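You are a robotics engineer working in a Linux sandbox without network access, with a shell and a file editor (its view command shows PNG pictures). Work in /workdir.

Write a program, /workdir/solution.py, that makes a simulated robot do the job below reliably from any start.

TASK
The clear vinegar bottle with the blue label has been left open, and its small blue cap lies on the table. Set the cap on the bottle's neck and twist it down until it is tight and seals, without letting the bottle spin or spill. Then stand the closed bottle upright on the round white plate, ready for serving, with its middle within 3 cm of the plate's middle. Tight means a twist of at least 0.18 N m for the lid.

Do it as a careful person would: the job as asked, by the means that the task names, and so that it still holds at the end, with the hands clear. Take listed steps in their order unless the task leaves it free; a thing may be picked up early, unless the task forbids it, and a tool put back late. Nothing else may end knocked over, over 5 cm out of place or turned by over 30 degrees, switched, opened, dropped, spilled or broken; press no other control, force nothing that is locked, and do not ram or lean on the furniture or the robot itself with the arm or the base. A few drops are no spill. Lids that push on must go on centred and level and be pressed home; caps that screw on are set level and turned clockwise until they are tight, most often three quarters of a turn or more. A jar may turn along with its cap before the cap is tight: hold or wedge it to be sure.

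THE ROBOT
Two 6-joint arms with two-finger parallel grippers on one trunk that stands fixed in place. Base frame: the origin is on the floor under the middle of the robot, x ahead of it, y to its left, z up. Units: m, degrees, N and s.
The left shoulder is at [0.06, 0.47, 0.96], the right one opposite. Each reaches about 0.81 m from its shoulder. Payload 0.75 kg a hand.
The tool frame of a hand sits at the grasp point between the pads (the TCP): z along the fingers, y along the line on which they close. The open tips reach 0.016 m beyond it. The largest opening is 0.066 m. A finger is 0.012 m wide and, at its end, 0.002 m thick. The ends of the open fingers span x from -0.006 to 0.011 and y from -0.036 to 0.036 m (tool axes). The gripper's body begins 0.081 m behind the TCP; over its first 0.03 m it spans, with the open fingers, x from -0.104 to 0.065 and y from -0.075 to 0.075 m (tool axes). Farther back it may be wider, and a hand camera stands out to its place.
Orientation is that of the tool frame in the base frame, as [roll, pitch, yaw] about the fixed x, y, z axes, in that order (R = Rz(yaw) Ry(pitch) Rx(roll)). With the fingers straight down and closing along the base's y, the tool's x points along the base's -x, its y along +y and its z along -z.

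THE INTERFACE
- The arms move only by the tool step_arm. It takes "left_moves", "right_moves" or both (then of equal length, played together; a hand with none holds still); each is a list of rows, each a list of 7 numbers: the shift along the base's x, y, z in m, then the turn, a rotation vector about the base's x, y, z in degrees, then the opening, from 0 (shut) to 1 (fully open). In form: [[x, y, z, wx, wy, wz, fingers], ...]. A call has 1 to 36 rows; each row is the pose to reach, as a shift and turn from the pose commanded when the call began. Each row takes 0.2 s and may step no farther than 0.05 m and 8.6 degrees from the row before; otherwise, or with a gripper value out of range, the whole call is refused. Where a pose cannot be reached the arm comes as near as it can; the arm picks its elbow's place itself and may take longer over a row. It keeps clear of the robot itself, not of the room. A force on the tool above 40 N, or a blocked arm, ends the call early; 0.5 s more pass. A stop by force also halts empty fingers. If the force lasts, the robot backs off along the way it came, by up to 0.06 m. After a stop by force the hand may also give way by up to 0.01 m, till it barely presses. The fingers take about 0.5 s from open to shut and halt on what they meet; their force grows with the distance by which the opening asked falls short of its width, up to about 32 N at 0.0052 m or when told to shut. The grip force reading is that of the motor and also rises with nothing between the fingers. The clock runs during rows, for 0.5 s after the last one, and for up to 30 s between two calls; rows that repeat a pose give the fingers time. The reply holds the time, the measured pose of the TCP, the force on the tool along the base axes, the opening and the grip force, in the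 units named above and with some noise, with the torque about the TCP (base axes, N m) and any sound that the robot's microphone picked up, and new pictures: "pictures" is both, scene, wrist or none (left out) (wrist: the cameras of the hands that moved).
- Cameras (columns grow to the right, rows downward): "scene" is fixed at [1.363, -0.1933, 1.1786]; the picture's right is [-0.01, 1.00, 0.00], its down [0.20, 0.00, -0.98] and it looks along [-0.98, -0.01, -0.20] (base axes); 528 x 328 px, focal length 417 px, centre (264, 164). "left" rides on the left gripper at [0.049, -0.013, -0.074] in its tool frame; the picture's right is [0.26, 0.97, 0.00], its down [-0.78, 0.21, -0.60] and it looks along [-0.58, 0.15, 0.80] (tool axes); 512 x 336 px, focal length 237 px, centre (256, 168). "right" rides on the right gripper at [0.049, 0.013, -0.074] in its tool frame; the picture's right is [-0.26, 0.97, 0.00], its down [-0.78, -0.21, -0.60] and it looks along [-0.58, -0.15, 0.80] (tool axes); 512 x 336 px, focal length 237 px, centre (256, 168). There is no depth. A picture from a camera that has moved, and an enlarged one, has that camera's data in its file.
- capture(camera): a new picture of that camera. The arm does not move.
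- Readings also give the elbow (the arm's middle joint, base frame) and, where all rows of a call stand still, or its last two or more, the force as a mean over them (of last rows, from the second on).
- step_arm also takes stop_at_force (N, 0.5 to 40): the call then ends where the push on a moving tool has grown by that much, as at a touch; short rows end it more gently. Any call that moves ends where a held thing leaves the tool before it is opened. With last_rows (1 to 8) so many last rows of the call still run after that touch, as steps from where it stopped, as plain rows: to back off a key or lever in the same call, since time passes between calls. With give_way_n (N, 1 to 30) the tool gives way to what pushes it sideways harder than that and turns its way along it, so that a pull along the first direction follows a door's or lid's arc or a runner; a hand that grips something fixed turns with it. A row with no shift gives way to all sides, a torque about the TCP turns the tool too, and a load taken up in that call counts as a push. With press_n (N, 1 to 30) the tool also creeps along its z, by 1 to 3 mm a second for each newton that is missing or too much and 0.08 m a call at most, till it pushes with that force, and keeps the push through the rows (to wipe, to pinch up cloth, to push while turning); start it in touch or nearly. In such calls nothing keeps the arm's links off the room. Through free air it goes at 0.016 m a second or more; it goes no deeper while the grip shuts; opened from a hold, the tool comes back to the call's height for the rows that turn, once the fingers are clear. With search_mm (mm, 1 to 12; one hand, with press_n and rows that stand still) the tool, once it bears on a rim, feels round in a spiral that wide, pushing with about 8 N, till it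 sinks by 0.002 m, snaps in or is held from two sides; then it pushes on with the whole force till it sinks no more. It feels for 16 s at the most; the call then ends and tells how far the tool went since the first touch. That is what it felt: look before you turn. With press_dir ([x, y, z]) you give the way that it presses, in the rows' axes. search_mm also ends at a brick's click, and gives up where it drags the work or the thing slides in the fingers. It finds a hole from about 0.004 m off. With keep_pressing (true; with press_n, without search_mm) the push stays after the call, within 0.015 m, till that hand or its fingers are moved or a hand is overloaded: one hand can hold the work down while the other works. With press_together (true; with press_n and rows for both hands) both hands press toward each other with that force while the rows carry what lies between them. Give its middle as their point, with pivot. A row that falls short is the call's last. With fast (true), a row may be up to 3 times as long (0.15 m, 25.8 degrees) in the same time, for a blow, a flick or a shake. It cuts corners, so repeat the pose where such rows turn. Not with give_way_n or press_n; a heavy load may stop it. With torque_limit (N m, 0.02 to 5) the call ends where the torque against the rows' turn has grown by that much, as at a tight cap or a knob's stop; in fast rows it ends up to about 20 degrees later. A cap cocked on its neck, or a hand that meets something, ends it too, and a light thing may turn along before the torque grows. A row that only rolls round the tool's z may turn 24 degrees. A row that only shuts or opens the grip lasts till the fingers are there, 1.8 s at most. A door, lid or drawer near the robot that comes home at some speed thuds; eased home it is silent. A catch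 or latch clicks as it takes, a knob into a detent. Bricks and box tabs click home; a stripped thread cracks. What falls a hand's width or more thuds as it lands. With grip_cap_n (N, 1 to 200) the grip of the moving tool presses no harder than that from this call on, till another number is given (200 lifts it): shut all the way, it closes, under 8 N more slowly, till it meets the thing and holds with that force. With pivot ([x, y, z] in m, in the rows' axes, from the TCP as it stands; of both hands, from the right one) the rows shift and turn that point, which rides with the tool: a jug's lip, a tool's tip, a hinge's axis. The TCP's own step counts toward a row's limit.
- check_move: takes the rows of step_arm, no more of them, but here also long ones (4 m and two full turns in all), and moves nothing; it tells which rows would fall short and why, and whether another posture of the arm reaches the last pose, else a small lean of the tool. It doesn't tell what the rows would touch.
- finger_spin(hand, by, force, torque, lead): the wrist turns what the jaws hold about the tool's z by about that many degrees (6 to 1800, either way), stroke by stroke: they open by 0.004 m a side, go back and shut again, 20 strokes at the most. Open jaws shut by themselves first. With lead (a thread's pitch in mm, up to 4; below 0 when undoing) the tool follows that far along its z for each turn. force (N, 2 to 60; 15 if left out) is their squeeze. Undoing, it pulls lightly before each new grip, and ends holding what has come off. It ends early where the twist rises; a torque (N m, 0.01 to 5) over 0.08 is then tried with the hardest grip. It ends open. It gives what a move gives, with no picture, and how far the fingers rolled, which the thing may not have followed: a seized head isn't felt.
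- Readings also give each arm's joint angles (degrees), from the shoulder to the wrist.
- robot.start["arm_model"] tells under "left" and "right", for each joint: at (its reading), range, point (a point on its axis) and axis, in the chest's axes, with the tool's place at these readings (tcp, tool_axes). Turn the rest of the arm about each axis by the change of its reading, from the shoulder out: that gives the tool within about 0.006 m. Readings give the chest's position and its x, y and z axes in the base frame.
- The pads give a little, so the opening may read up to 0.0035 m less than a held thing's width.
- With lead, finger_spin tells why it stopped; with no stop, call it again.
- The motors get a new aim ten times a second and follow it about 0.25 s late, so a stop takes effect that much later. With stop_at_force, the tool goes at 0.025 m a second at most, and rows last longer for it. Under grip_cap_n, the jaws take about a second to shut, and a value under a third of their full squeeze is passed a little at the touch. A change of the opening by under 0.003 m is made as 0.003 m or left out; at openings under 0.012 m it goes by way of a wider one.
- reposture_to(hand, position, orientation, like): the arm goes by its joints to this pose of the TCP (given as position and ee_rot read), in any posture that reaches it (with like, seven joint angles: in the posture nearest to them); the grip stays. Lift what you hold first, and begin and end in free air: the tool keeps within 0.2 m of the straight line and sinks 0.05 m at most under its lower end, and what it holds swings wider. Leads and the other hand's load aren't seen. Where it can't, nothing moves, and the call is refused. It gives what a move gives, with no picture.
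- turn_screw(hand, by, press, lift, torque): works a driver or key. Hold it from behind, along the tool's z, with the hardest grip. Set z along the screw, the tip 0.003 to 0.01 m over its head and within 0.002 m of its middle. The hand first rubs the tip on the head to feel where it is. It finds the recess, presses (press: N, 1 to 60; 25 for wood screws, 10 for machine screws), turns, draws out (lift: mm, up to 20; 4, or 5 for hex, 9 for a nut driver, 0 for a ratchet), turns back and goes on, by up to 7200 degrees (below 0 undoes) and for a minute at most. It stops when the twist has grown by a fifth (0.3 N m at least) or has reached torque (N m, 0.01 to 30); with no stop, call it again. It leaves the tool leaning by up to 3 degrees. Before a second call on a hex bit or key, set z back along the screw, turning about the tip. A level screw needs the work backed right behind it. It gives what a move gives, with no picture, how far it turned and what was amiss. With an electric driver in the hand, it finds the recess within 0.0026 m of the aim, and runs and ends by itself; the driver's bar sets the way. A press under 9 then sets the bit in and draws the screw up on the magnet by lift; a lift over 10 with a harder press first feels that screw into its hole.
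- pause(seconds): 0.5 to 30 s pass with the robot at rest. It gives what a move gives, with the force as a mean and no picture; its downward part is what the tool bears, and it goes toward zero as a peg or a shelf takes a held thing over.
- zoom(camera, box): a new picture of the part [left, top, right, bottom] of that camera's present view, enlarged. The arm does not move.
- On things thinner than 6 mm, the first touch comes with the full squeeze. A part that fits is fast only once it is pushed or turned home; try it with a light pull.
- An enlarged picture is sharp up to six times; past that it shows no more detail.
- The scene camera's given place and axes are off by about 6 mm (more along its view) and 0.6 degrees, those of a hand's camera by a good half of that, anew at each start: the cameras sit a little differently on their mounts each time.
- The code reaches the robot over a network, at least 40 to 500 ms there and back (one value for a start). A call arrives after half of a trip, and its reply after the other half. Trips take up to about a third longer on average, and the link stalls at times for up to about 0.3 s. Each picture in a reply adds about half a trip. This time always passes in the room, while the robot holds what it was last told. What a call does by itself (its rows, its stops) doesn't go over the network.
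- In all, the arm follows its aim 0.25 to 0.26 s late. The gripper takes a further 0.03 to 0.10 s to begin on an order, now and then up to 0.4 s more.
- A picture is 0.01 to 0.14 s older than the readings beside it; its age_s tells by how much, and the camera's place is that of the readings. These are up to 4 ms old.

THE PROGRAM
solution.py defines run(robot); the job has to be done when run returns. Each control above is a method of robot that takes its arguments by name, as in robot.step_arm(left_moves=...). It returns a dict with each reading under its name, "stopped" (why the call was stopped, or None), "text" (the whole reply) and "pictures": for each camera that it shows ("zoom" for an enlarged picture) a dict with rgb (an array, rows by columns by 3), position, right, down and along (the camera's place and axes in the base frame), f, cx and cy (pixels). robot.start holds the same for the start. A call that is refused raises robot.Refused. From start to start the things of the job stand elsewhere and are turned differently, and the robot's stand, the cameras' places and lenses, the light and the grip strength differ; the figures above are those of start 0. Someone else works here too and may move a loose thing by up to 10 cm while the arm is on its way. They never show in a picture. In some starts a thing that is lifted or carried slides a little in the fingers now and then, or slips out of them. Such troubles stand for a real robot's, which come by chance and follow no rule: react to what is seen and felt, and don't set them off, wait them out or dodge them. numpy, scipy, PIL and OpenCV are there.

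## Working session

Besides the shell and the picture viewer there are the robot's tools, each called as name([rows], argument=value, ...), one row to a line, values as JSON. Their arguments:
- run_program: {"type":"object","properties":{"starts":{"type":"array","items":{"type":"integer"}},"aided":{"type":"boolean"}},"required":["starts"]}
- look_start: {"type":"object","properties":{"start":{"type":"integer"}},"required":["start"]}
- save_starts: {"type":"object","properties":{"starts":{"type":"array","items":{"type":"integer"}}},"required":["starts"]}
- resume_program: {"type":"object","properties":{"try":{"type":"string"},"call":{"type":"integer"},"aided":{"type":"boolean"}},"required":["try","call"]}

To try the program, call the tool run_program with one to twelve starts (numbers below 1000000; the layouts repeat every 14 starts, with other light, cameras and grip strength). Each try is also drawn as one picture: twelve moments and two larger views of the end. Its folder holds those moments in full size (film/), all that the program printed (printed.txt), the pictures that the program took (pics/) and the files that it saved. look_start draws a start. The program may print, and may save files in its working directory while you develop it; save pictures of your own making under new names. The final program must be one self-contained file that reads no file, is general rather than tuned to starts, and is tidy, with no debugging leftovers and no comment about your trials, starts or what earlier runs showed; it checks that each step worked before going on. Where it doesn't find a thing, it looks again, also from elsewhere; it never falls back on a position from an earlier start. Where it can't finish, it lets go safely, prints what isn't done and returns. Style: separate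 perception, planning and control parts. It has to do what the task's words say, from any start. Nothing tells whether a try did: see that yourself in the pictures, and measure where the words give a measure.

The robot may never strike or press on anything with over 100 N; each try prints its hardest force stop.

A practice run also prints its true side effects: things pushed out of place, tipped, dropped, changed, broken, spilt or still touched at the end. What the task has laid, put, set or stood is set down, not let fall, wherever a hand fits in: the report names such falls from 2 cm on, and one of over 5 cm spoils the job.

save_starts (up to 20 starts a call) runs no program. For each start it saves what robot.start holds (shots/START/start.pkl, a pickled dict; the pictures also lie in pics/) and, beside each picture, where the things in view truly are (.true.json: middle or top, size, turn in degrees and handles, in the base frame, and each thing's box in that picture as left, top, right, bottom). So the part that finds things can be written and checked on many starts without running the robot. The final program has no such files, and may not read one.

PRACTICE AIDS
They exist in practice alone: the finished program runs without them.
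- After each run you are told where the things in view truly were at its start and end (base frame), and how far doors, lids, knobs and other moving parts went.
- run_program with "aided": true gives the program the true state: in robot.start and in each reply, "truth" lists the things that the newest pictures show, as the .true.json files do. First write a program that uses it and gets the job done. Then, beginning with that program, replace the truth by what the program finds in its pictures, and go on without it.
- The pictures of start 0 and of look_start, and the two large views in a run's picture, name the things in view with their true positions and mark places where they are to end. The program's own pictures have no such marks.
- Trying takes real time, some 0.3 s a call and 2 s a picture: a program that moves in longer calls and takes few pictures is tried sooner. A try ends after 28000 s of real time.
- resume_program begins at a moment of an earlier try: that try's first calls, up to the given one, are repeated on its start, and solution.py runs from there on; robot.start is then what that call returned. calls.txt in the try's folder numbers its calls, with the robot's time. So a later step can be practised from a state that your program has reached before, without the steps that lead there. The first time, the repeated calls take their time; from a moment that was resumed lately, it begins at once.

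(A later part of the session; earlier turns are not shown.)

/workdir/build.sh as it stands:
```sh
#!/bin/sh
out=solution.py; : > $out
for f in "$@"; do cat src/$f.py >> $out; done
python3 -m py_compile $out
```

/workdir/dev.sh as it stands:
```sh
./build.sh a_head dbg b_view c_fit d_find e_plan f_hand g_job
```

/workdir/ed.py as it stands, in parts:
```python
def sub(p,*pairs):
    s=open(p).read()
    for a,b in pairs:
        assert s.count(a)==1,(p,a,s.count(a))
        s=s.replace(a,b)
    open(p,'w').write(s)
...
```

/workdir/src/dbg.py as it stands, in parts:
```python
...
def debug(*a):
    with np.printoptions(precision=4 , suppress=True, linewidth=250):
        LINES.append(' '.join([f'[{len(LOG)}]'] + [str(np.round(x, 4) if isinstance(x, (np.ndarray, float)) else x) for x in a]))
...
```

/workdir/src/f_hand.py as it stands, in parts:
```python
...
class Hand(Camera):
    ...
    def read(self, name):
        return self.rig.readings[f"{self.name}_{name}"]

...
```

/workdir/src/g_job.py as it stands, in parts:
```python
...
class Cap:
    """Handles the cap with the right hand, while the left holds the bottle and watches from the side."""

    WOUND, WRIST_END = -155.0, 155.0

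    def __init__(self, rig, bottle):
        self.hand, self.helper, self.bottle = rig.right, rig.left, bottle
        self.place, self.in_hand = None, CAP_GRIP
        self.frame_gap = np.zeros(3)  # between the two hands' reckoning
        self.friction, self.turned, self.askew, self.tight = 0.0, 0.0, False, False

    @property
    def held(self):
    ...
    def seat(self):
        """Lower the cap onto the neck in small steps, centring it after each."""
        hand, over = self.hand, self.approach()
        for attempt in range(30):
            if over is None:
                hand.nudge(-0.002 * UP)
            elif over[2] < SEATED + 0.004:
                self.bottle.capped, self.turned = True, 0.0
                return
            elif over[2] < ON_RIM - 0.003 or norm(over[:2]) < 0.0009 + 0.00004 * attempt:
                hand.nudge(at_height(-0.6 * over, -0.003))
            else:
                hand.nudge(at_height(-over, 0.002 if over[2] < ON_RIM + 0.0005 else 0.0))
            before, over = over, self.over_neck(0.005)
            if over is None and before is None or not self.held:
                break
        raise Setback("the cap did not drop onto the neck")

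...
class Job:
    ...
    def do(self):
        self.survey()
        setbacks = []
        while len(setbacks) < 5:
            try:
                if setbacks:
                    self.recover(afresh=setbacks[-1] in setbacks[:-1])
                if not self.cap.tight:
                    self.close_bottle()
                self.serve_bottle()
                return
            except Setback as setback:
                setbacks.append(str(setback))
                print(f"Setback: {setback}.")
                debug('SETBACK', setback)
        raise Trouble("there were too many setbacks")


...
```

```bash
cd /workdir && cat src/c_fit.py src/d_find.py src/e_plan.py
```

```text
def circle(axis, count):
    first = unit(np.cross(axis, [1.0, 0, 0] if abs(axis[0]) < 0.9 else [0, 1.0, 0]))
    angles = np.linspace(0, 2 * np.pi, count, endpoint=False)[:, None]
    return np.cos(angles) * first + np.sin(angles) * np.cross(axis, first)


def silhouette(view, centre, axis, profile, count=120):
    """Points on the outline of a round body (as offsets from its centre) and their outward normals."""
    body = np.concatenate([radius * circle(axis, 72) + height * axis for radius, height in profile])
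    pixels = view.project(centre + body)
    hull = cv2.convexHull(pixels.astype(np.float32), returnPoints=False)[:, 0]
    hull = np.append(hull, hull[0])
    edges = np.diff(pixels[hull], axis=0)
    run = np.append(0, np.cumsum(np.linalg.norm(edges, axis=1)))
    ticks = (np.arange(count) + 0.5) / count * run[-1]
    offsets = np.stack([np.interp(ticks, run, body[hull, k]) for k in range(3)], axis=1)
    normals = unit(edges[np.searchsorted(run, ticks) - 1][:, ::-1] * [1, -1])
    outward = np.sum(normals * (view.project(centre + offsets) - pixels.mean(axis=0)))
    return offsets, normals * np.sign(outward)


class Fit:
    """A round blue body as seen: its centre, its axis and the share of its outline that was found."""

    def __init__(self, centre, axis, support):
        self.centre, self.axis, self.support = centre, axis, support

    @property
    def lean(self):
        return float(np.degrees(norm(self.axis[:2])))


def best_fit(fits, enough):
    """The first fit with enough support, or else the best."""
    tried = []
    for fit in fits:
        tried.append(fit)
        if fit.support >= enough:
            break
    return max(tried, key=lambda fit: fit.support)


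class Outline:
    """The outline of a round blue body in a picture; visible(centre, offsets) picks the part of it to use."""

    def __init__(self, view, profile, visible):
        self.view, self.profile, self.visible = view, profile, visible
        self.blue = blur(view.blue(), 0.7)

    def points(self, centre, axis):
        offsets, normals = silhouette(self.view, centre, axis, self.profile)
        keep = np.ones(len(offsets), bool) if self.visible is None else self.visible(centre, offsets)
        return offsets[keep], normals[keep]

    def edge(self, pixels, normals, reach):
        return sample(self.blue, pixels - reach * normals) - sample(self.blue, pixels + reach * normals)

    def scan(self, centre, axis, search, sizes):
        """The best centre on a grid across the line of sight, for these apparent sizes."""
        view, (offsets, normals) = self.view, self.points(centre, axis)
        if len(offsets) < 20:
            return centre
        scale, middle = view.f / view.depth(centre), view.project(centre)
        ticks = np.arange(-search, search + 1e-6, max(0.0007, search / 45))
        shifts = np.stack(np.meshgrid(ticks, ticks), axis=-1).reshape(-1, 2) * scale
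        shifts = shifts[np.linalg.norm(shifts, axis=1) <= search * scale + 1]
        spokes = view.project(centre + offsets[::2]) - middle
        scores = [np.clip(self.edge(middle + size * spokes + shifts[:, None], normals[::2], max(1.0, 0.0009 * scale)),
                          -10, 45).mean(axis=1) for size in sizes]
        size, shift = np.unravel_index(np.argmax(scores), np.shape(scores))
        return view.position + view.ray(middle + shifts[shift]) * view.depth(centre) / sizes[size]

    def refine(self, fit, reach, hinges, known_z):
        """Move the body to the edges found within reach; it may tilt about the hinges."""
        view, centre, (offsets, normals) = self.view, fit.centre, self.points(fit.centre, fit.axis)
        scale, pixels = view.f / view.depth(centre), view.project(centre + offsets)
        width, ticks = max(1.0, 0.0005 * scale), np.linspace(-1, 1, 41) * max(2.0, reach * scale)
        shown = view.shows(centre + offsets, 2 * width)
        if shown.sum() < 20:
            return Fit(centre, fit.axis, 0.0)
        steps = self.edge(pixels[:, None] + ticks[:, None] * normals[:, None], normals[:, None], width)
        peak = steps.max(axis=1)
        top = np.maximum(steps - 0.7 * peak[:, None], 0) + 1e-6
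        misses, weights = top @ ticks / top.sum(axis=1) / scale, np.clip((peak - 8) / 20, 0, 1) * shown
        if weights.sum() < 8:
            return Fit(centre, fit.axis, 0.0)
        motions = [np.tile(d, (len(offsets), 1)) for d in np.eye(3)] + [np.cross(d, offsets) / 0.02 for d in hinges]
        rows = np.stack([np.sum((view.project(centre + offsets + 1e-4 * m) - pixels) * normals, axis=1)
                         for m in motions], axis=1) / 1e-4 / scale
        pins = np.diag([0, 0, 0 if known_z is None else 900.0] + [0.01] * len(hinges))
        kept, tolerance = weights, max(0.00015, 0.5 / scale)
        for _ in range(6):
            step = np.linalg.solve((rows.T * kept) @ rows + pins + 1e-3 * np.eye(len(pins)),
                                   (rows.T * kept) @ misses + pins[2] * ((known_z or 0) - centre[2]))
            kept = weights / (1 + ((rows @ step - misses) / tolerance) ** 4)
        return Fit(centre + step[:3], Rotation.from_rotvec(step[3:] @ hinges / 0.02).apply(fit.axis),
                   float(kept.sum() / max(shown.sum(), 0.6 * len(shown))))


def fit_blue_body(view, profile, guess, axis=UP, search=0.01, visible=None, height_known=False, hinges=()):
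    """Fit a round blue body to the picture, within `search` of the guess, at its height if that is known."""
    if not view.shows(guess, -search * view.f / max(view.depth(guess), 0.02)):
        return Fit(guess, axis, 0.0)
    outline, hinges = Outline(view, profile, visible), np.reshape(hinges, (-1, 3))
    spread = 2 if height_known else 4
    centre = outline.scan(guess, axis, search, 1.06 ** np.arange(-spread, spread + 1))
    fit = Fit(outline.scan(centre, axis, 0.0028, 1.03 ** np.arange(-2, 3)), axis, 0.0)
    for reach in (0.0025, 0.0016, 0.001, 0.001, 0.001):
        fit = outline.refine(fit, reach, hinges, guess[2] if height_known else None)
    return fit


def fit_ring(view, guess, axis=UP, **options):
    """The ring on the bottle's neck; its far side is left out, as the glass distorts it."""
    def near_side(centre, offsets):
        toward = view.position - centre
        return offsets @ unit(toward - (toward @ axis) * axis) > -0.004

    return fit_blue_body(view, RING_PROFILE, guess, axis, visible=near_side, **options)


def fit_capped(view, guess, **options):
    """The ring's place on the capped bottle; where glare hides the cap's top, from its sides and the ring."""
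    whole = fit_blue_body(view, CAPPED_PROFILE, guess, **options)
    if whole.support > 0.65:
        return whole
    lower = fit_blue_body(view, CAPPED_PROFILE, guess, visible=lambda centre, offsets: offsets[:, 2] < 0.016, **options)
    return best_fit([whole, Fit(lower.centre, lower.axis, 0.8 * lower.support)], 0.65)


def fit_cap(view, guess, axis=UP, **options):
    return fit_blue_body(view, CAP_PROFILE, guess, axis, **options)


def fit_skirt(view, guess, hinge, search):
    """The cap's lower part as seen from the side; in the fingers, it can tilt about `hinge` alone."""
    def lower_part(centre, offsets):
        return (offsets[:, 2] < 0.004) & view.shows(centre + offsets, 10)

    fits = (fit_cap(view, guess, Rotation.from_rotvec(tilt * hinge, degrees=True).apply(UP), search=search,
                    visible=lower_part, hinges=hinge) for tilt in (0, -7, 7, -14, 14))
    return best_fit(fits, 0.7)


def cap_lift(view, ring):
    """How far the cap's middle is above the ring's, or None where no cap shows on the neck."""
    blue = blur(view.blue(), 1.0)
    reach = max(1.0, 0.0005 * view.f / view.depth(ring))
    lifts, scores = np.arange(0.0095, 0.032, 0.0002), []
    for lift in lifts:
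        centre = ring + lift * UP
        offsets, normals = silhouette(view, centre, UP, CAP_PROFILE)
        pixels = view.project(centre + offsets)
        steps = sample(blue, pixels - reach * normals) - sample(blue, pixels + reach * normals)
        scores.append(np.clip(steps, -20, 40).mean())
    debug('   lift', lifts[np.argmax(scores)], max(scores))
    return float(lifts[np.argmax(scores)]) if max(scores) > 13 else None


def table_places(view, step, z):
    """A grid of places over the working part of the table, as far as the view shows them."""
    x, y = np.meshgrid(np.arange(0.18, 0.66, step), np.arange(-0.48, 0.48, step))
    places = np.stack([x.ravel(), y.ravel(), np.full(x.size, z)], axis=1)
    return places[view.shows(places)]


def sample_around(image, view, places, radius, angles, rise=0.0):
    """The image on a level circle round each place; angle 0 faces the camera."""
    toward = view.position - places
    angles = np.arctan2(toward[:, 1], toward[:, 0])[:, None] + np.radians(angles)
    spokes = np.stack([radius * np.cos(angles), radius * np.sin(angles), rise + np.zeros_like(angles)], axis=-1)
    return sample(image, view.project(places[:, None] + spokes))


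def best_places(view, places, scores, least, count=3):
    """The places with the highest scores that lie apart in the picture."""
    found, pixels = [], view.project(places)
    while len(found) < count and len(scores) and scores.max() > least:
        best = scores.argmax()
        found.append(places[best])
        debug('   cand', places[best], scores[best])
        far = np.linalg.norm(pixels - pixels[best], axis=1) > 0.02 * view.f / view.depth(places[best])
        places, pixels, scores = places[far], pixels[far], scores[far]
    return found


def ring_candidates(view):
    """Places where a short, thin blue arc shows at the ring's height, best with the label below it."""
    blue = blur(view.blue(), 0.6)
    places = table_places(view, 0.002, TABLE_Z + RING_HEIGHT)
    places = places[sample_around(cv2.dilate(blue, np.ones((3, 3))), view, places, 0.015, [0])[:, 0] > 8]
    angles = np.linspace(-80, 80, 13)
    on, above, below = (sample_around(blue, view, places, radius, angles, rise)
                        for radius, rise in ((0.0151, 0.0), (0.0115, 0.0035), (0.0185, -0.0035)))
    arc = np.clip(on - np.maximum(above, below), -15, 25).mean(axis=1)
    beside = sample_around(blue, view, places, 0.024, np.repeat([-90, 90], 5), np.tile(np.linspace(-0.012, 0.012, 5), 2))
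    label = sample_around(blue, view, places, BOTTLE_RADIUS, np.repeat(angles[::2], 6),
                          np.tile(np.linspace(*LABEL_HEIGHTS, 6) - RING_HEIGHT, 7))
    scores = arc * (1 + 2 * (label > 20).mean(axis=1) - (beside > 15).mean(axis=1))
    return best_places(view, places, scores, 5)


def cap_candidates(view, z):
    """Places at this height where a blue spot of the cap's size shows."""
    blue = blur(view.blue(), 0.8)
    places = table_places(view, 0.003, z)
    places = places[sample(blue, view.project(places)) > 15]
    angles = np.arange(0, 360, 30)
    inside = sample_around(blue, view, places, 0.011, angles)
    outside = sample_around(blue, view, places, 0.026, angles, -0.008 * np.cos(np.radians(angles)))
    return best_places(view, places, np.percentile(inside, 20, axis=1) - np.percentile(outside, 75, axis=1), 12)


def find_plate(view):
    """The middle of the plate's floor, or None: a plain white disc of its size on the darker cloth."""
    white = np.log(cv2.morphologyEx(view.rgb.min(axis=2), cv2.MORPH_OPEN, np.ones((3, 3))) + 25)
    angles = np.arange(0, 360, 6)

    def rim(places, reach):
        inner, outer = (sample_around(white, view, places, PLATE_RADIUS + k * reach, angles) for k in (-1, 1))
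        return np.clip(inner - outer, -0.2, 0.7) / 0.7

    places = table_places(view, 0.008, TABLE_Z + PLATE_RIM)
    places = places[sample_around(white, view, places, 0.05, angles[::5]).mean(axis=1) > np.log(110)]
    if not len(places):
        return None
    place = places[rim(places, 0.012).mean(axis=1).argmax()]
    ticks = np.arange(-0.012, 0.0121, 0.001)
    places = place + np.stack(np.meshgrid(ticks, ticks, [0.0]), axis=-1).reshape(-1, 3)
    scores = rim(places, 0.005).mean(axis=1)
    near_best = np.maximum(scores - 0.93 * scores.max(), 0) + 1e-9
    debug('   plate', near_best @ places / near_best.sum(), scores.max())
    if scores.max() < 0.42:
        return None
    return at_height(near_best @ places / near_best.sum(), TABLE_Z + PLATE_FLOOR)


# ================================================================== PLANNING
NECK_GRIP = np.array([0.0165, 0.0, 0.003])  # the ring in the tool frame of a hand that holds the neck
CAP_GRIP = np.array([0.001, 0.0, 0.012])  # the cap's middle in the tool frame
LEVEL_REACH, UPRIGHT_REACH = 0.69, 0.455  # how far a hand works well, lying level or over the bottle
CAP_REACH = 0.53  # farther out, the hand has to lean to reach the table
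LIFT_REACH = 0.64  # farther out, the shoulder is too weak to lift the bottle
SAFE_Z = 1.06  # a hand that points down passes over the bottle at this height


def bearing(origin, place):
    return float(np.degrees(np.arctan2(place[1] - origin[1], place[0] - origin[0])))


def pointing_down(heading):
    return Rotation.from_euler("ZY", [heading, 180], degrees=True)


def pointing_level(side, place):
    """A level hand with its camera on top, turned out of the arm's plane to keep the wrist off its limits."""
    aside = 12 + 200 * max(0.0, 0.5 - apart(SHOULDER[side], place))
    heading = bearing(SHOULDER[side], place) + (aside if side == "left" else -aside)
    return Rotation.from_euler("ZYZ", [heading, 90, 180], degrees=True)


def pointing_at_cap(cap, plate):
    """The right hand's turn for taking the cap: fingers clear of the plate, camera clear of the robot's stand."""
    if apart(cap, SHOULDER["right"]) > CAP_REACH:
        return Rotation.from_euler("ZY", [bearing(SHOULDER["right"], cap), 158], degrees=True)
    if apart(cap, plate) < PLATE_RADIUS + 0.055:
        return pointing_down((bearing(cap, plate) + 45) % 180 - 45)
    return pointing_down(0 if cap[0] > 0.31 else 70)


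def within_reach(place, reach):
    """The place, drawn toward the right shoulder as far as needed."""
    shoulder = at_height(SHOULDER["right"], place[2])
    return shoulder + (place - shoulder) * min(1.0, reach / apart(place, shoulder))


def watching(point):
    """A pose of the right hand in which its camera shows the point, clear of the fingers."""
    shoulder, distance = SHOULDER["right"], apart(SHOULDER["right"], point)
    position = at_height(shoulder + (point[:2] - shoulder) * np.clip(distance - 0.12, 0.25, 0.42) / distance, 1.14)
    slope = np.degrees(np.arctan2(apart(position, point) + 0.06, position[2] + 0.06 - point[2]))
    return position, Rotation.from_euler("ZYZ", [bearing(shoulder, point), 180 - np.clip(slope - 19, 0, 42), -15],
                                         degrees=True)


def room_for_cap(bottle, cap):
    """The space left for the right hand at the cap beside the bottle and the left hand on it."""
    ahead = pointing_level("left", bottle).apply(UP)[:2]
    return min(apart(bottle[:2] - behind * ahead, cap) - needed
               for behind, needed in ((0.0, 0.155), (0.1, 0.2), (0.2, 0.17)))


def room_on_table(place, plate, area):
    """The space left between a bottle standing here and the plate or the cloth's edge."""
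    return min(apart(place, plate) - PLATE_RADIUS - BOTTLE_RADIUS - 0.02,
               np.min(place[:2] - area[0]) - 0.065, np.min(area[1] - place[:2]) - 0.065)


def best_spot(bottle, cap, plate, area):
    """Where to stand the bottle: clear of the cap while that lies on the table, else close to the right arm."""
    def cost(spot):
        from_left, from_right = apart(spot, SHOULDER["left"]), apart(spot, SHOULDER["right"])
        margins = [room_on_table(spot, plate, area), LIFT_REACH - from_left, from_left - 0.42,
                   from_right - 0.38, UPRIGHT_REACH - from_right if cap is None else room_for_cap(spot, cap) - 0.012]
        return apart(spot, bottle) + from_right - 30 * np.minimum(margins, 0).sum()

    x, y = np.meshgrid(np.arange(area[0][0], area[1][0], 0.01), np.arange(-0.3, 0.2, 0.01))
    return min(np.stack([x.ravel(), y.ravel()], axis=1), key=cost)


def spot_for_cap(bottle, plate, area):
    """A free place on the table from which the cap is easy to take."""
    def cost(spot):
        margins = [room_on_table(spot, plate, area), room_for_cap(bottle, spot) - 0.02, spot[0] - 0.33]
        return abs(apart(spot, SHOULDER["right"]) - 0.42) + 0.1 * apart(spot, bottle) - 30 * np.minimum(margins, 0).sum()

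    x, y = np.meshgrid(np.arange(area[0][0], area[1][0], 0.01), np.arange(-0.42, 0.0, 0.01))
    return min(np.stack([x.ravel(), y.ravel()], axis=1), key=cost)


def floor_under(foot, plate, cap=None):
    """The height at which the bottle could stand at this place, or None."""
    if apart(foot, plate) < 0.024:
        return plate[2]
    clear_of_cap = cap is None or apart(foot, cap) > CAP_RADIUS + BOTTLE_RADIUS + 0.01
    return TABLE_Z if clear_of_cap and apart(foot, plate) > PLATE_RADIUS + BOTTLE_RADIUS + 0.005 else None


def evenly(places, step):
    run = np.append(0, np.cumsum(apart(places[1:], places[:-1])))
    ticks = np.linspace(0, run[-1], int(run[-1] / step) + 2)
    return np.stack([np.interp(ticks, run, places[:, k]) for k in (0, 1)], axis=1)


def path_round(start, goal, obstacles):
    """Places for the bottle's foot, low over the table and round the obstacles (each a place and a radius)."""
    places = np.array([start[:2], goal[:2]])
    for _ in range(5):
        places = evenly(places, 0.01)
        for middle, radius in obstacles:
            keep = min(radius + BOTTLE_RADIUS + 0.025, apart(start, middle), apart(goal, middle))
            near = apart(places, middle) < keep
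            places[near] = middle[:2] + keep * unit(places[near] - middle[:2])
    return [at_height(place, TABLE_Z + 0.014) for place in evenly(places, 0.035)]


def path_onto(start, plate):
    """Places for the bottle's foot: low over the table, then over the plate's rim to its middle."""
    path = []
    for place in evenly(np.array([start[:2], plate[:2]]), 0.035):
        near = apart(place, plate) < PLATE_RADIUS + BOTTLE_RADIUS + 0.05
        path.append(at_height(place, TABLE_Z + 0.015 + near * PLATE_RIM))
    return path
```

```bash
cd /workdir && cat src/f_hand.py src/dbg.py src/x9.py; cat rep.py d.sh ed.py lv.py
```

```text
# ================================================================== CONTROL
class Rig:
    """The robot with its latest readings."""

    def __init__(self, robot):
        self.robot, self.readings, self.cloth = robot, dict(robot.start), Cloth()
        self.scene, self.left, self.right = SceneCamera(self), Hand(self, "left"), Hand(self, "right")

    def call(self, control, **arguments):
        try:
            reply = getattr(self.robot, control)(**arguments)
        except self.robot.Refused as refusal:
            raise Setback(f"the robot refused a move ({refusal})") from refusal
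        self.readings.update(reply)
        record(control, arguments, reply)
        return reply


class Camera:
    """What all cameras share; view() gives a picture the camera's true place."""

    def __init__(self, rig, name):
        self.rig, self.name = rig, name

    def capture(self):
        return self.rig.call("capture", camera=self.name)["pictures"][self.name]

    def zoom(self, view, point, half_size):
        """An enlarged picture of what lies within half_size of a point."""
        half = np.clip(view.f * half_size / view.depth(point), view.size[1] / 12, view.size[1] / 2.2)
        half = half * view.size / view.size[1]
        middle = np.clip(view.project(point), half, view.size - half)
        box = [int(round(v)) for v in (*(middle - half), *(middle + half))]
        return View(self.rig.call("zoom", camera=self.name, box=box)["pictures"]["zoom"], view.position, view.axes)


class SceneCamera(Camera):
    def __init__(self, rig):
        super().__init__(rig, "scene")
        self.levelled = None

    def look(self):
        view = View(self.capture())
        self.levelled = self.levelled or self.rig.cloth.level(view)
        return View(view.picture, self.levelled.position, self.levelled.axes) if self.levelled else view


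class Hand(Camera):
    """One arm. Its poses are the readings, corrected by what its camera has seen."""

    def __init__(self, rig, side):
        super().__init__(rig, side)
        self.model = rig.robot.start["arm_model"][side]
        self.camera_place = CAMERA_PLACE[side]
        self.tilt, self.offset = Rotation.identity(), np.zeros(3)  # the readings' errors
        self.slack = np.zeros(6)  # how far each joint's command leads the joint
        self.opening, self.lies_level = 1.0, False

    def read(self, name):
        return self.rig.readings[f"{self.name}_{name}"]

    @property
    def swing(self):
        return Rotation.from_rotvec(unit(self.model["axis"][0]) * self.read("joint angles")[0], degrees=True)

    @property
    def turn_error(self):
        """The error of the orientation reading, which swings round with the arm."""
        return self.swing * self.tilt * self.swing.inv()

    @property
    def read_rotation(self):
        return Rotation.from_euler("xyz", self.read("ee_rot"), degrees=True)

    @property
    def rotation(self):
        return self.turn_error * self.read_rotation

    @property
    def position(self):
        return self.read("position") + self.offset

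    @property
    def wrist(self):
        return self.read("joint angles")[-1]

    @property
    def twist(self):
        """The torque that resists a clockwise roll, the wrist's own friction included."""
        return -float(self.read_rotation.apply(UP) @ self.read("torque"))

    def holds(self, radius):
        return self.opening == 0 and abs(self.read("finger_gap") + 0.001 - 2 * radius) < 0.0065

    def to_base(self, point):
        return self.position + self.rotation.apply(point)

    def to_tool(self, point):
        return self.rotation.inv().apply(point - self.position)

    # -------------------------------------------------------------- seeing
    def calibrate(self):
        """Find the camera's place on the hand; the fingers have to be open."""
        picture = self.capture()
        place, score = camera_place_on_hand(picture, self.name, self.read("finger_gap"))
        debug('calibrate', self.name, place, score)
        if score > 0.12:
            self.camera_place = place
        return self.look(picture)

    def view(self, picture):
        return View(picture, self.to_base(self.camera_place), CAMERA_AXES[self.name] @ self.rotation.as_matrix().T)

    def look(self, picture=None):
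        """A new picture; where it shows the cloth, the hand's pose is corrected by it."""
        picture = picture or self.capture()
        level = self.rig.cloth.level(self.view(picture))
        if level is not None:
            rotation = Rotation.from_matrix(level.axes.T @ CAMERA_AXES[self.name])
            self.tilt = self.swing.inv() * rotation * self.read_rotation.inv() * self.swing
            self.offset[2] += level.position[2] - self.to_base(self.camera_place)[2]
        debug('  look', self.name, None if level is None else np.degrees(self.tilt.as_rotvec()).round(1), self.offset * 1000)
        return self.view(picture)

    # -------------------------------------------------------------- moving
    def jacobian(self):
        """The tool's shift and turn for a turn of each of the six joints."""
        model, angles = self.model, self.read("joint angles")
        turn, shift, axes, points = Rotation.identity(), np.zeros(3), [], []
        for axis, point, at, angle in zip(model["axis"], model["point"], model["at"], angles):
            if any(axis):
                axes.append(turn.apply(unit(axis)))
                points.append(turn.apply(point) + shift)
                turn = turn * Rotation.from_rotvec(unit(axis) * np.radians(angle - at))
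                shift = points[-1] - turn.apply(point)
        tcp = turn.apply(model["tcp"]) + shift
        return np.vstack([np.cross(axes, tcp - np.array(points)).T, np.transpose(axes)])

    def in_joints(self, motion):
        jacobian = self.jacobian()
        return np.linalg.solve(jacobian.T @ jacobian + 1e-5 * np.eye(6), jacobian.T @ motion)

    def motion_to(self, position, rotation):
        """The shift (m) and turn (radians) that lead to a pose."""
        return np.append(position - self.position, self.turn_error.inv().apply((rotation * self.rotation.inv()).as_rotvec()))

    def step(self, motions, **options):
        """Run these rows and keep track of the joints' slack. Only a press may end in a stop."""
        position, rotation, wanted = self.position, self.rotation, self.in_joints(motions[-1] - motions[0])
        rows = [[*map(float, m[:3]), *map(float, np.degrees(m[3:])), float(self.opening)] for m in motions]
        reply = self.rig.call("step_arm", **{f"{self.name}_moves": rows}, **options)
        went = -self.motion_to(position, rotation)
        moved = self.in_joints(went)
        held = np.clip(self.slack + self.in_joints(motions[-1] - went), -JOINT_PLAY, JOINT_PLAY)
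        self.slack = np.where((abs(moved) > np.radians(0.15)) & (moved * wanted >= 0), np.sign(moved) * JOINT_PLAY, held)
        if reply["stopped"]:
            debug('STOP', reply['stopped'])
            self.slack = np.zeros(6)
            if "press_n" not in options:
                raise Setback(f"the {self.name} hand was stopped ({reply['stopped']})")

    def lead(self, turns, least):
        """The motion that takes up the slack of the joints that have to turn by more than `least` degrees."""
        return self.jacobian() @ np.where(abs(turns) > np.radians(least), np.sign(turns) * JOINT_PLAY - self.slack, 0)

    def move(self, position, rotation=None, speed=0.15):
        """Go straight to a pose."""
        motion = self.motion_to(position, self.rotation if rotation is None else rotation)
        lead = self.lead(self.in_joints(motion), 0.06)
        count = int(np.clip(np.ceil(max(7 * norm(motion[:3]) / speed, norm(motion[3:]) / 0.085)), 1, 34))
        ramp = np.arange(1, count + 1) / count
        ramp = 0.3 * ramp + 0.7 * (1 - np.cos(np.pi * ramp)) / 2
        self.step([lead] + [lead + k * motion for k in ramp] + [lead + motion])
        debug('  move', self.name, position, 'err', ((self.position - position) * 1000).round(1), np.degrees(self.motion_to(position, rotation or self.rotation)[3:]).round(1), self.read('contact_force'), self.read('joint angles'))

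    def settle(self, position, rotation, tolerance, tries=4, speed=0.15):
        """Move, and correct until the readings agree."""
        for _ in range(tries):
            self.move(position, rotation, speed)
            error = self.motion_to(position, rotation)
            if norm(error[:3]) < tolerance and norm(error[3:]) < 10 * tolerance:
                return

    def nudge(self, shift):
        """Shift a hand that points down by a few millimetres without the shoulder, which sticks the most."""
        jacobian, turns = self.jacobian(), np.zeros(6)
        joints = [2, 3, 4] if shift[2] else [3, 4]
        turns[joints] = np.linalg.solve(jacobian[:len(joints), joints], shift[:len(joints)])
        lead = self.lead(turns, 0.03)
        self.step([lead] + [lead + jacobian @ turns] * 2)

    def roll(self, degrees, per_row=20.0, **options):
        """Turn the wrist alone; clockwise from above for a hand that points down."""
        turn = np.append(np.zeros(3), self.read_rotation.apply(UP) * np.radians(degrees))
        count = int(abs(degrees) / per_row) + 1
        self.step([turn * (k + 1) / count for k in range(count)], **options)

    def grip(self, gap):
        self.opening = gap / FULL_GAP
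        self.step([np.zeros(6)] * 3)

    def rise(self):
        """Lift a hand that points down over the height of the bottle, and unwind its wrist."""
        if self.position[2] < SAFE_Z - 0.015:
            self.move(at_height(self.position, min(self.position[2] + 0.06, SAFE_Z)))
        if self.position[2] < SAFE_Z - 0.015:
            self.settle(within_reach(at_height(self.position, SAFE_Z), 0.49), self.rotation, 0.015)
        if abs(self.wrist) > 95:
            self.roll(self.read("joint angles")[0] - self.wrist)

    def take_posture(self, level):
        """Change, high over the table, between pointing down and lying level with the camera on top."""
        if level == self.lies_level:
            return
        place = np.array([0.3, 0.2 if self.name == "left" else -0.2, 1.18])
        self.move(place)
        rotation = pointing_level(self.name, place) if level else pointing_down(0)
        angles = (rotation * Rotation.from_euler("y", -2, degrees=True)).as_euler("xyz", degrees=True)
        self.rig.call("reposture_to", hand=self.name, position=place.tolist(), orientation=angles.tolist(),
                      like=[50, 10, 0, 130, -150, 60, 0] if level else [50, 0, 0, 80, 0, 100, 50])
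        self.tilt, self.offset, self.slack = Rotation.identity(), np.zeros(3), np.zeros(6)
        self.lies_level = level


import pickle
LOG, NOTES, LINES = [], [], []
def debug(*a):
    with np.printoptions(precision=4 , suppress=True, linewidth=250):
        LINES.append(' '.join([f'[{len(LOG)}]'] + [str(np.round(x, 4) if isinstance(x, (np.ndarray, float)) else x) for x in a]))
def record(control, arguments, reply):
    LOG.append((control, arguments, reply))
def truth(rig):
    return ' '.join(f"{t['name'][:3]}{t['centre']}t{t['tilt']}y{t['yaw']:.0f}" for t in rig.readings.get('truth', []) if t['name'][:3] in ('lid', 'vin', 'sid')).replace(', ', ',')
def note(*a):
    NOTES.append((len(LOG), *a))
def keep(robot):
    NOTES.append((0, dict(robot.start)))
def dump():
    pickle.dump((LOG, NOTES), open('log.pkl', 'wb'))
    open('debug.txt', 'w').write('\n'.join(LINES) + '\n')




LAYOUTS = [(0.502, -0.099), (0.375, 0.007), (0.425, -0.003), (0.317, -0.046), (0.44, -0.073), (0.518, -0.2), (0.293, 0.005), (0.48, -0.12), (0.48, -0.032), (0.479, 0.032), (0.309, -0.043), (0.506, 0.01), (0.392, 0.006), (0.404, 0.036)]
plain_run = run
def hook(cls, name, nth, action, after=False, when=lambda s: True):
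    old, count = getattr(cls, name), [0]
    def new(self, *a, **k):
        fire = False
        if when(self):
            count[0] += 1; fire = count[0] == nth
        if fire and not after: debug('FAULT'); action(self)
        r = old(self, *a, **k)
        if fire and after: debug('FAULT'); action(self)
        return r
    setattr(cls, name, new)
def drop(cap):
    h = cap.hand; h.grip(0.04); h.rig.call('pause', seconds=2); h.grip(0.0); h.rig.scene.capture(); h.capture(); print('dropped', truth(h.rig))
def give_up(_):
    raise Trouble('of a test')
def shift(name, d):
    return lambda s: setattr(s, name, getattr(s, name) + np.array(d))
def cock(cap):
    h = cap.hand; d = h.rotation.apply([1, 0, 0]); d[2] = 0
    h.nudge(0.0035 * d)
    for _ in range(4): h.nudge(-0.003 * UP)
    h.rig.left.capture(); print('cocked', truth(h.rig))
def run(robot):
    global CAP_REACH
    c = [t['centre'] for t in robot.start['truth'] if t['name'].startswith('vin')][0]
    n = int(np.argmin(apart(np.array(LAYOUTS), c)))
    if n == 1: hook(Bottle, 'sight', 2, shift('ring', [0.03, -0.06, 0]))
    if n == 3: hook(Cap, 'close_in', 1, shift('place', [-0.05, -0.05, 0]))
    if n == 6: CAP_REACH = 0.445
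    if n == 12: Cap.WRIST_END = 20
    if n == 13: hook(Cap, 'approach', 1, drop)
    if n == 2: hook(Cap, 'pick', 1, drop, after=True)
    if n == 9: hook(Cap, 'approach', 1, cock, after=True)
    if n == 10: hook(Cap, 'approach', 1, drop, after=True)
    if n == 4: hook(Bottle, 'hover', 3, give_up, after=True, when=lambda s: s.hand.rig.right.holds(CAP_RADIUS))
    if n == 8: hook(Bottle, 'hover', 7, give_up, after=True, when=lambda s: s.capped)
    plain_run(robot)
import pickle,sys,glob,re,numpy as np
for run in sorted(sum((glob.glob(f'runs/{p}*') for p in sys.argv[1:]),[]),key=lambda r:(r[5:8],int(r.split('start')[1]))):
    try: L,N=pickle.load(open(run+'/log.pkl','rb'))
    except Exception as e: print(run,'no log'); continue
    tilt=(0,0);F=0;T={};jumps=[];lidt=0
    for i,(k,a,r) in enumerate(L):
        for s in('left','right'):
            if r.get(s+'_contact_force'): F=max(F,np.linalg.norm(r[s+'_contact_force']))
        for t in r.get('truth') or []:
            n=t['name'][:3]
            if n=='vin' and t['tilt']>tilt[0]: tilt=(t['tilt'],i+1)
            if n=='lid': lidt=max(lidt,t['tilt'])
            if n=='sid' and n in T and np.linalg.norm(np.subtract(t['centre'],T[n]['centre']))>0.004: jumps.append(f"plate@{i+1}")
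            T[n]=t
    D=open(run+'/debug.txt').read().split('\n')
    ev=[];prev=None
    for l in D:
        m=re.match(r'\[(\d+)\] ring \[.*?\] \[.*?\] (\S+) \[(.*?)\] (\S+)',l)
        if m and float(m[4])<0.034:
            x=float(m[3].split()[0])
            if prev is not None and prev-x>4: ev.append(f'slide{prev-x:.0f}@{m[1]}')
            prev=x
        elif m: prev=None
        m=re.match(r'\[(\d+)\] (SETBACK|STOP) (.*)',l)
        if m: ev.append(f'{m[2][:4]}@{m[1]}:{m[3][:40]}')
        m=re.match(r'\[(\d+)\] SCREWED (\S+) (\S+) (\S+)',l)
        if m: ev.append(f'screw@{m[1]} {float(m[2]):.0f}/{m[3][:4]}')
    ys=[(re.search(r'vin\S*y(-?\d+)',l)[1]) for l in D if ' side ' in l and 'vin' in l]
    if len(ys)>1: ev.append(f'spin{int(ys[-1])-int(ys[-2])}')
    ev+=['lift'+l.split()[-2][3:]+'sc'+l.split()[-1][:2] for l in D if ' lift ' in l]
    for l in D:
        if 'FINAL' in l: ev.append('fin'+str(np.array(re.search(r'FINAL \[(.*?)\]',l)[1].split(),float).round().astype(int)[:2])+str((np.subtract(T['vin']['centre'],T['sid']['centre'])[:2]*1000).round().astype(int)))
    off=np.linalg.norm(np.subtract(T['vin']['centre'],T['sid']['centre'])[:2])*1000 if 'vin' in T and 'sid' in T else -1
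    print(run[5:],f"off {off:.0f} tilt{tilt} F{F:.0f} over{sum(' OVER ' in l for l in D)}",' '.join(jumps+ev))
#!/bin/sh
# d.sh RUN FROM TO : debug lines
awk -v a=${2:-0} -v b=${3:-9999} '{n=substr($1,2)+0; if(n>=a&&n<=b)print}' runs/$1*/debug.txt | grep -v -e ' cand ' -e '  look ' | sed -E 's/sid\[[^ ]*//; s/  +/ /g' | cut -c1-${W:-190}
def sub(p,*pairs):
    s=open(p).read()
    for a,b in pairs:
        assert s.count(a)==1,(p,a,s.count(a))
        s=s.replace(a,b)
    open(p,'w').write(s)
def block(p,a,b,new):
    s=open(p).read(); i=s.index(a); j=s.index(b,i+1) if b else len(s)
    assert s.count(a)==1,(p,a)
    open(p,'w').write(s[:i]+new+s[j:])
import sys, pickle, numpy as np
from sheet import sheet
L,N=pickle.load(open(sys.argv[1]+'/log.pkl','rb'))
I=[(i+1,c,p['rgb']) for i,(k,a,r) in enumerate(L) for c,p in (r.get('pictures') or {}).items()]
if len(sys.argv)<3: print(' '.join(f'{i}{c[0]}' for i,c,_ in I))
else:
    want=[int(x) for x in sys.argv[3:]]
    sel=[x for w in want for x in I if x[0]==w]
    cols=int(sys.argv[2])
    sheet([x[2] for x in sel],'view/a.png',cols,[x[:2] for x in sel],scale=min(1,3/cols))
```

```bash
cd /workdir && cat > st.py <<'E'
import glob,re,sys,numpy as np
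for run in sorted(sum((glob.glob(f'runs/{p}*') for p in sys.argv[1:]),[])):
    try: D=open(run+'/debug.txt').read().split('\n')
    except: continue
    o=[]
    for l in D:
        m=re.match(r'\[(\d+)\] OVER \[(.*?)\] (\S+) (\S+) .*\[(.*?)\]$',l)
        if m:
            v=np.array(m[2].split(),float); f=np.array(m[5].replace(',',' ').split(),float)
            o.append(f"{v[2]:.1f}({np.hypot(v[0],v[1]):.1f},{f[2]:.0f})")
    print(run[5:],' '.join(o[:22]))
E
python3 st.py 023 025 026
```

```text
023_start20 32.3(1.3,6) 29.5(1.1,2) 28.9(0.7,5) 26.8(0.4,5) 23.6(0.4,6) 20.0(0.5,7) 18.6(0.4,7)
023_start21 29.5(1.3,7) 28.0(0.2,5) 24.0(1.1,4) 23.9(0.6,-5) 20.3(0.1,6) 17.9(0.2,6)
023_start22 31.1(1.0,7) 28.9(0.8,4) 24.6(0.2,6) 22.5(0.2,6) 21.3(0.4,6) 16.8(0.2,7)
023_start23 30.3(2.1,7) 28.5(1.2,4) 27.4(0.4,4) 25.0(0.1,7) 23.7(0.6,6) 19.1(0.5,7) 16.3(0.7,6)
023_start24 29.4(0.7,7) 26.5(0.4,7) 21.7(0.4,8) 18.2(0.6,7)
023_start25 30.6(0.8,6) 26.7(0.5,7) 23.3(0.4,6) 21.4(0.6,7) 17.2(0.1,7)
023_start26 30.7(1.8,6) 28.5(0.4,2) 27.3(0.4,6) 23.3(0.8,7) 19.0(0.6,6)
023_start27 29.5(1.9,6) 28.3(1.5,-1) 28.1(0.5,2) 22.7(0.7,7) 19.9(0.7,7) 18.1(0.4,6)
023_start28 30.1(2.1,8) 28.9(1.1,-1) 28.5(0.4,2) 26.5(0.8,6) 25.3(0.5,14) 22.2(0.5,7) 18.8(0.6,8)
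023_start29 32.1(2.5,6) 29.1(0.8,-2) 28.0(1.3,6) 27.1(0.4,4) 25.2(0.3,3) 22.2(0.2,5) 20.3(0.8,6) 14.8(0.7,13)
023_start32 32.7(1.4,7) 30.8(2.7,0) 30.1(1.1,1) 29.9(0.4,1) 27.0(0.4,6) 24.4(0.1,6) 20.7(0.6,6) 18.8(0.7,7)
023_start33 30.4(2.3,6) 28.0(1.1,6) 27.4(0.6,-2) 26.1(2.5,10) 26.6(0.7,-6) 23.5(0.4,7) 21.5(0.9,6) 17.3(0.4,5)
025_start20 31.5(0.5,5) 29.9(0.5,5) 27.0(0.4,5) 26.3(0.5,6) 26.1(0.6,8) 24.4(0.6,5) 20.9(0.3,5) 19.1(0.3,5) 15.0(0.7,5)
025_start24 32.4(2.2,5) 31.4(0.7,2) 30.7(0.4,5) 27.9(0.4,6) 26.2(0.6,8) 25.2(0.3,6) 23.0(0.3,4) 21.3(0.2,5) 18.0(0.3,6)
025_start25 30.3(1.5,6) 29.1(1.7,-3) 29.0(0.2,0) 25.9(1.0,7) 27.4(0.3,-7) 25.2(0.4,6) 22.1(0.3,6) 19.8(0.3,6) 17.3(0.4,7)
025_start28 30.5(1.6,7) 29.7(0.4,3) 27.1(0.9,7) 26.2(0.7,11) 26.1(0.4,19) 20.1(0.5,7) 14.5(0.4,7)
025_start29 29.9(1.8,7) 28.0(0.9,-1) 27.9(0.4,0) 27.2(1.6,6) 26.1(1.1,6) 28.1(0.9,-6) 25.7(0.7,6) 20.6(0.4,6) 19.0(0.4,7)
025_start34 31.2(1.1,7) 29.2(0.6,6) 28.6(0.5,6) 25.5(0.3,6) 21.9(0.4,5) 18.8(0.1,6)
025_start35 31.9(5.5,-8) 30.7(5.3,-6) 31.9(3.0,3) 32.0(0.7,4) 29.8(2.3,4) 27.3(1.5,2) 27.9(1.6,-3) 28.6(1.1,-1) 28.8(1.9,2) 27.4(2.1,2) 27.7(0.6,0) 26.3(1.5,8) 28.3(0.8,-7) 26.6(1.0,5) 22.8(0.1,4) 20.1(0.2,5) 17.6(0.5,5)
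025_start36 29.8(1.7,7) 28.1(0.5,6) 26.3(0.9,14) 26.2(0.6,17) 21.3(0.4,19) 17.7(0.6,8)
025_start37 29.4(1.5,7) 27.2(0.8,-1) 25.6(0.1,7) 23.3(0.4,7) 20.1(0.7,7) 15.7(0.4,7)
025_start38 30.1(1.9,6) 30.1(0.6,2) 28.6(0.9,5) 25.5(0.8,5) 22.0(0.3,4) 20.7(0.4,3) 17.8(0.5,5)
026_start1 32.4(0.7,4) 29.6(0.5,5) 26.6(0.6,4) 23.1(0.4,4) 20.4(0.4,4) 18.4(0.2,4)
026_start10 30.1(2.2,8) 33.9(4.8,17) 30.0(2.1,8) 28.1(1.3,1) 27.2(0.4,3) 26.4(1.4,9) 26.7(0.8,-7) 24.4(0.2,7) 21.5(0.4,8) 19.3(0.3,7) 14.9(0.5,6)
026_start12 31.1(2.6,-4) 31.9(0.2,-7) 28.7(1.0,4) 28.8(1.1,-0) 29.0(0.8,5) 27.1(0.9,4) 22.4(0.4,3) 20.9(0.4,5) 19.2(0.4,4) 14.9(0.4,5)
026_start13 29.7(0.9,7) 26.9(0.7,7) 26.7(0.7,16) 26.9(0.9,18) 26.9(0.9,22) 26.7(0.4,24) 26.8(0.9,27) 26.7(0.6,28) 26.7(1.1,33) 26.6(1.2,36) 31.0(2.3,-4) 30.8(1.6,-2) 29.6(1.8,-4) 29.6(1.9,3) 29.6(1.1,-5) 29.9(0.8,-5) 27.5(1.4,7) 27.4(1.1,5) 27.2(0.8,16) 27.1(0.7,15) 27.1(0.6,20) 26.9(0.6,21)
026_start2 29.3(1.9,5) 26.9(1.7,-0) 29.7(2.1,-6) 29.7(1.3,-2) 29.4(0.2,-1) 26.3(1.5,8) 29.0(0.5,-5) 24.7(0.4,13) 20.9(0.4,7) 20.0(0.2,7) 16.8(0.4,6)
026_start3 31.4(1.0,7) 29.8(1.0,-1) 28.3(0.4,1) 26.4(0.7,5) 24.2(0.9,6) 19.3(0.2,6) 18.4(0.4,4)
026_start4 
026_start6 33.3(0.7,6) 28.8(1.3,-0) 27.6(0.5,-3) 25.9(1.1,7) 26.9(0.5,-7) 25.4(0.3,7) 21.1(0.3,6) 19.9(0.6,6) 15.9(0.4,6)
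026_start8 31.4(1.8,7) 29.2(1.0,1) 28.8(0.9,5) 24.5(0.4,6) 22.5(0.3,6) 18.6(0.5,7)
026_start9 33.4(2.6,4) 28.7(2.1,7) 25.8(4.9,16) 25.4(3.4,3) 22.7(0.2,1) 30.1(1.9,7) 27.7(1.9,-0) 27.3(1.3,4) 26.8(0.4,5) 24.2(0.4,6) 21.5(0.2,7) 18.9(0.7,6)
```

```bash
cd /workdir && python3 - <<'E'
from ed import *
sub('src/g_job.py',
("""            if over is None and before is None or not self.held:
                break
""","""            if over is None and before is None or not self.held or hand.read("contact_force")[2] > self.JAMMED:
                break
"""),
("""    WOUND, WRIST_END = -155.0, 155.0
""","""    WOUND, WRIST_END = -155.0, 155.0  # degrees of the last joint
    JAMMED = 23.0  # N, with the joints' friction
"""),
("while len(setbacks) < 5:","while len(setbacks) < 8:"))
E
./dev.sh; cat mv.py
```

```text
import pickle,glob,sys,numpy as np
for run in sorted(sum((glob.glob(f'runs/{p}*') for p in sys.argv[1:]),[])):
    try: L,N=pickle.load(open(run+'/log.pkl','rb'))
    except: continue
    T={t['name']:(np.array(t['centre']),0) for t in (N[0][1].get('truth',[]) if N and isinstance(N[0][1],dict) else [])}; R={'left_finger_gap':1,'right_finger_gap':1}; shut=0; out=[]
    for i,(k,a,r) in enumerate(L):
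        R.update(r)
        if min(R['left_finger_gap'],R['right_finger_gap'])<0.04: shut=i+1
        if R['right_finger_gap']<0.04 and R['right_finger_gap']>0.028: capshut=i
        for t in r.get('truth') or []:
            n=t['name']; c=np.array(t['centre'])
            if n in T and np.linalg.norm(c-T[n][0])>0.012 and (shut<T[n][1] or shut==0 or n[:3] not in('vin','lid') or (n=='lid' and c[2]<0.77)): out.append((n,T[n][1],i+1,(c-T[n][0]).round(3).tolist()))
            T[n]=(c,i+1)
    if out: print(run,out)
```

run_program(starts=[40,41,42,43,44,45,46,47,48,49,50,51], aided=true)

```text
start 40: the program ran to its end; ended at 298 s after 223 calls; force stops 0; side effects: none; picture: runs/027_start40/film.png
truly, at the start (base frame, m): vinegar bottle middle [0.392, 0.006, 0.866], turned -66.0 degrees; side plate middle [0.304, 0.182, 0.76], turned -171.0 degrees; lid middle [0.39, -0.15, 0.759], turned -90.0 degrees
truly, at the end (base frame, m): vinegar bottle middle [0.303, 0.173, 0.873], turned -52.0 degrees; side plate middle [0.304, 0.182, 0.76], turned -171.0 degrees; lid middle [0.303, 0.173, 0.984], turned -108.0 degrees
Done: the cap is tight and the bottle stands on the plate.

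start 41: the program ran to its end; ended at 287 s after 235 calls; force stops 0; side effects: none; picture: runs/027_start41/film.png
truly, at the start (base frame, m): vinegar bottle middle [0.404, 0.036, 0.866], turned -3.0 degrees; side plate middle [0.309, 0.237, 0.76], turned -10.0 degrees; lid middle [0.39, -0.1, 0.759], turned -90.0 degrees
truly, at the end (base frame, m): vinegar bottle middle [0.305, 0.24, 0.873], turned 38.0 degrees; side plate middle [0.309, 0.237, 0.76], turned -10.0 degrees; lid middle [0.305, 0.24, 0.984], turned -87.0 degrees
Done: the cap is tight and the bottle stands on the plate.

start 42: the program ran to its end; ended at 382 s after 321 calls; force stops 0; side effects: none; picture: runs/027_start42/film.png
truly, at the start (base frame, m): vinegar bottle middle [0.502, -0.099, 0.866], turned 27.0 degrees; side plate middle [0.438, 0.25, 0.76], turned 90.0 degrees; lid middle [0.39, -0.2, 0.759], turned -90.0 degrees
truly, at the end (base frame, m): vinegar bottle middle [0.435, 0.245, 0.873], turned 78.0 degrees; side plate middle [0.438, 0.25, 0.76], turned 90.0 degrees; lid middle [0.435, 0.245, 0.984], turned -99.0 degrees; cap middle [0.637, 0.421, 1.034], turned -90.0 degrees; fish sauce bottle middle [0.637, 0.421, 0.895], turned -90.0 degrees
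Done: the cap is tight and the bottle stands on the plate.

start 43: the program ran to its end; ended at 281 s after 238 calls; force stops 0; side effects: none; picture: runs/027_start43/film.png
truly, at the start (base frame, m): vinegar bottle middle [0.375, 0.007, 0.866], turned 137.0 degrees; side plate middle [0.401, 0.299, 0.76], turned -30.0 degrees; lid middle [0.44, -0.15, 0.759], turned -90.0 degrees
truly, at the end (base frame, m): vinegar bottle middle [0.4, 0.3, 0.873], turned -168.0 degrees; side plate middle [0.401, 0.299, 0.76], turned -30.0 degrees; lid middle [0.4, 0.3, 0.984], turned -60.0 degrees; cap middle [0.687, 0.471, 1.034], turned -90.0 degrees
Done: the cap is tight and the bottle stands on the plate.

start 44: the program ran to its end; ended at 304 s after 293 calls; force stops 0; side effects: none; picture: runs/027_start44/film.png
truly, at the start (base frame, m): vinegar bottle middle [0.425, -0.003, 0.866], turned -37.0 degrees; side plate middle [0.366, 0.193, 0.76], turned 160.0 degrees; lid middle [0.39, -0.2, 0.759], turned -90.0 degrees; cap middle [0.637, 0.421, 1.034], turned -90.0 degrees
truly, at the end (base frame, m): vinegar bottle middle [0.368, 0.184, 0.873], turned -12.0 degrees; side plate middle [0.366, 0.193, 0.76], turned 160.0 degrees; lid middle [0.368, 0.184, 0.984], turned -104.0 degrees; cap middle [0.637, 0.421, 1.034], turned -90.0 degrees
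Done: the cap is tight and the bottle stands on the plate.

start 45: the program ran to its end; ended at 214 s after 200 calls; force stops 0; side effects: none; picture: runs/027_start45/film.png
truly, at the start (base frame, m): vinegar bottle middle [0.317, -0.046, 0.866], turned 156.0 degrees; side plate middle [0.318, 0.205, 0.76], turned 99.0 degrees; lid middle [0.39, -0.2, 0.759], turned -90.0 degrees
truly, at the end (base frame, m): vinegar bottle middle [0.313, 0.202, 0.873], turned -162.0 degrees; side plate middle [0.318, 0.205, 0.76], turned 99.0 degrees; lid middle [0.313, 0.202, 0.984], turned -96.0 degrees
Done: the cap is tight and the bottle stands on the plate.

start 46: the program ran to its end; ended at 254 s after 250 calls; force stops 0; side effects: none; picture: runs/027_start46/film.png
truly, at the start (base frame, m): vinegar bottle middle [0.44, -0.073, 0.866], turned 28.0 degrees; side plate middle [0.336, 0.193, 0.76], turned -87.0 degrees; lid middle [0.39, -0.15, 0.759], turned -90.0 degrees
truly, at the end (base frame, m): vinegar bottle middle [0.345, 0.189, 0.873], turned 59.0 degrees; side plate middle [0.336, 0.193, 0.76], turned -87.0 degrees; lid middle [0.345, 0.189, 0.984], turned -116.0 degrees
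Done: the cap is tight and the bottle stands on the plate.

start 47: the program ran to its end; ended at 269 s after 257 calls; force stops 0; side effects: none; picture: runs/027_start47/film.png
truly, at the start (base frame, m): vinegar bottle middle [0.518, -0.2, 0.866], turned -31.0 degrees; side plate middle [0.416, 0.072, 0.76], turned 40.0 degrees; lid middle [0.44, -0.2, 0.759], turned -90.0 degrees
truly, at the end (base frame, m): vinegar bottle middle [0.416, 0.064, 0.873], turned 4.0 degrees; side plate middle [0.416, 0.072, 0.76], turned 40.0 degrees; lid middle [0.416, 0.064, 0.984], turned -127.0 degrees
Done: the cap is tight and the bottle stands on the plate.

start 48: the program ran to its end; ended at 313 s after 277 calls; force stops 0; side effects: none; picture: runs/027_start48/film.png
truly, at the start (base frame, m): vinegar bottle middle [0.293, 0.005, 0.866], turned 153.0 degrees; side plate middle [0.384, 0.265, 0.76], turned -18.0 degrees; lid middle [0.39, -0.15, 0.759], turned -90.0 degrees
truly, at the end (base frame, m): vinegar bottle middle [0.38, 0.259, 0.873], turned -154.0 degrees; side plate middle [0.384, 0.265, 0.76], turned -18.0 degrees; lid middle [0.38, 0.259, 0.984], turned -79.0 degrees; cap middle [0.637, 0.471, 1.034], turned -90.0 degrees
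Done: the cap is tight and the bottle stands on the plate.

start 49: the program ran to its end; ended at 310 s after 278 calls; force stops 0; side effects: none; picture: runs/027_start49/film.png
truly, at the start (base frame, m): vinegar bottle middle [0.48, -0.12, 0.866], turned 29.0 degrees; side plate middle [0.347, 0.247, 0.76], turned -42.0 degrees; lid middle [0.34, -0.15, 0.759], turned -90.0 degrees; water cup middle [0.568, 0.047, 0.774], turned -122.0 degrees
truly, at the end (base frame, m): vinegar bottle middle [0.351, 0.242, 0.873], turned 85.0 degrees; side plate middle [0.347, 0.247, 0.76], turned -42.0 degrees; lid middle [0.351, 0.242, 0.984], turned -78.0 degrees; cap middle [0.587, 0.471, 1.034], turned -90.0 degrees
Done: the cap is tight and the bottle stands on the plate.

start 50: the program ran to its end; ended at 290 s after 297 calls; force stops 0; side effects: none; picture: runs/027_start50/film.png
truly, at the start (base frame, m): vinegar bottle middle [0.48, -0.032, 0.866], turned 97.0 degrees; side plate middle [0.422, 0.155, 0.76], turned 12.0 degrees; lid middle [0.39, -0.15, 0.759], turned -90.0 degrees
truly, at the end (base frame, m): vinegar bottle middle [0.423, 0.157, 0.873], turned 103.0 degrees; side plate middle [0.422, 0.155, 0.76], turned 12.0 degrees; lid middle [0.423, 0.157, 0.984], turned -142.0 degrees; cap middle [0.637, 0.471, 1.034], turned -90.0 degrees
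Done: the cap is tight and the bottle stands on the plate.

start 51: the program ran to its end; ended at 237 s after 234 calls; force stops 0; side effects: none; picture: runs/027_start51/film.png
truly, at the start (base frame, m): vinegar bottle middle [0.479, 0.032, 0.866], turned -158.0 degrees; side plate middle [0.35, 0.226, 0.76], turned 127.0 degrees; lid middle [0.39, -0.15, 0.759], turned -90.0 degrees
truly, at the end (base frame, m): vinegar bottle middle [0.35, 0.216, 0.873], turned -130.0 degrees; side plate middle [0.35, 0.226, 0.76], turned 127.0 degrees; lid middle [0.35, 0.216, 0.984], turned -81.0 degrees
Done: the cap is tight and the bottle stands on the plate.
```

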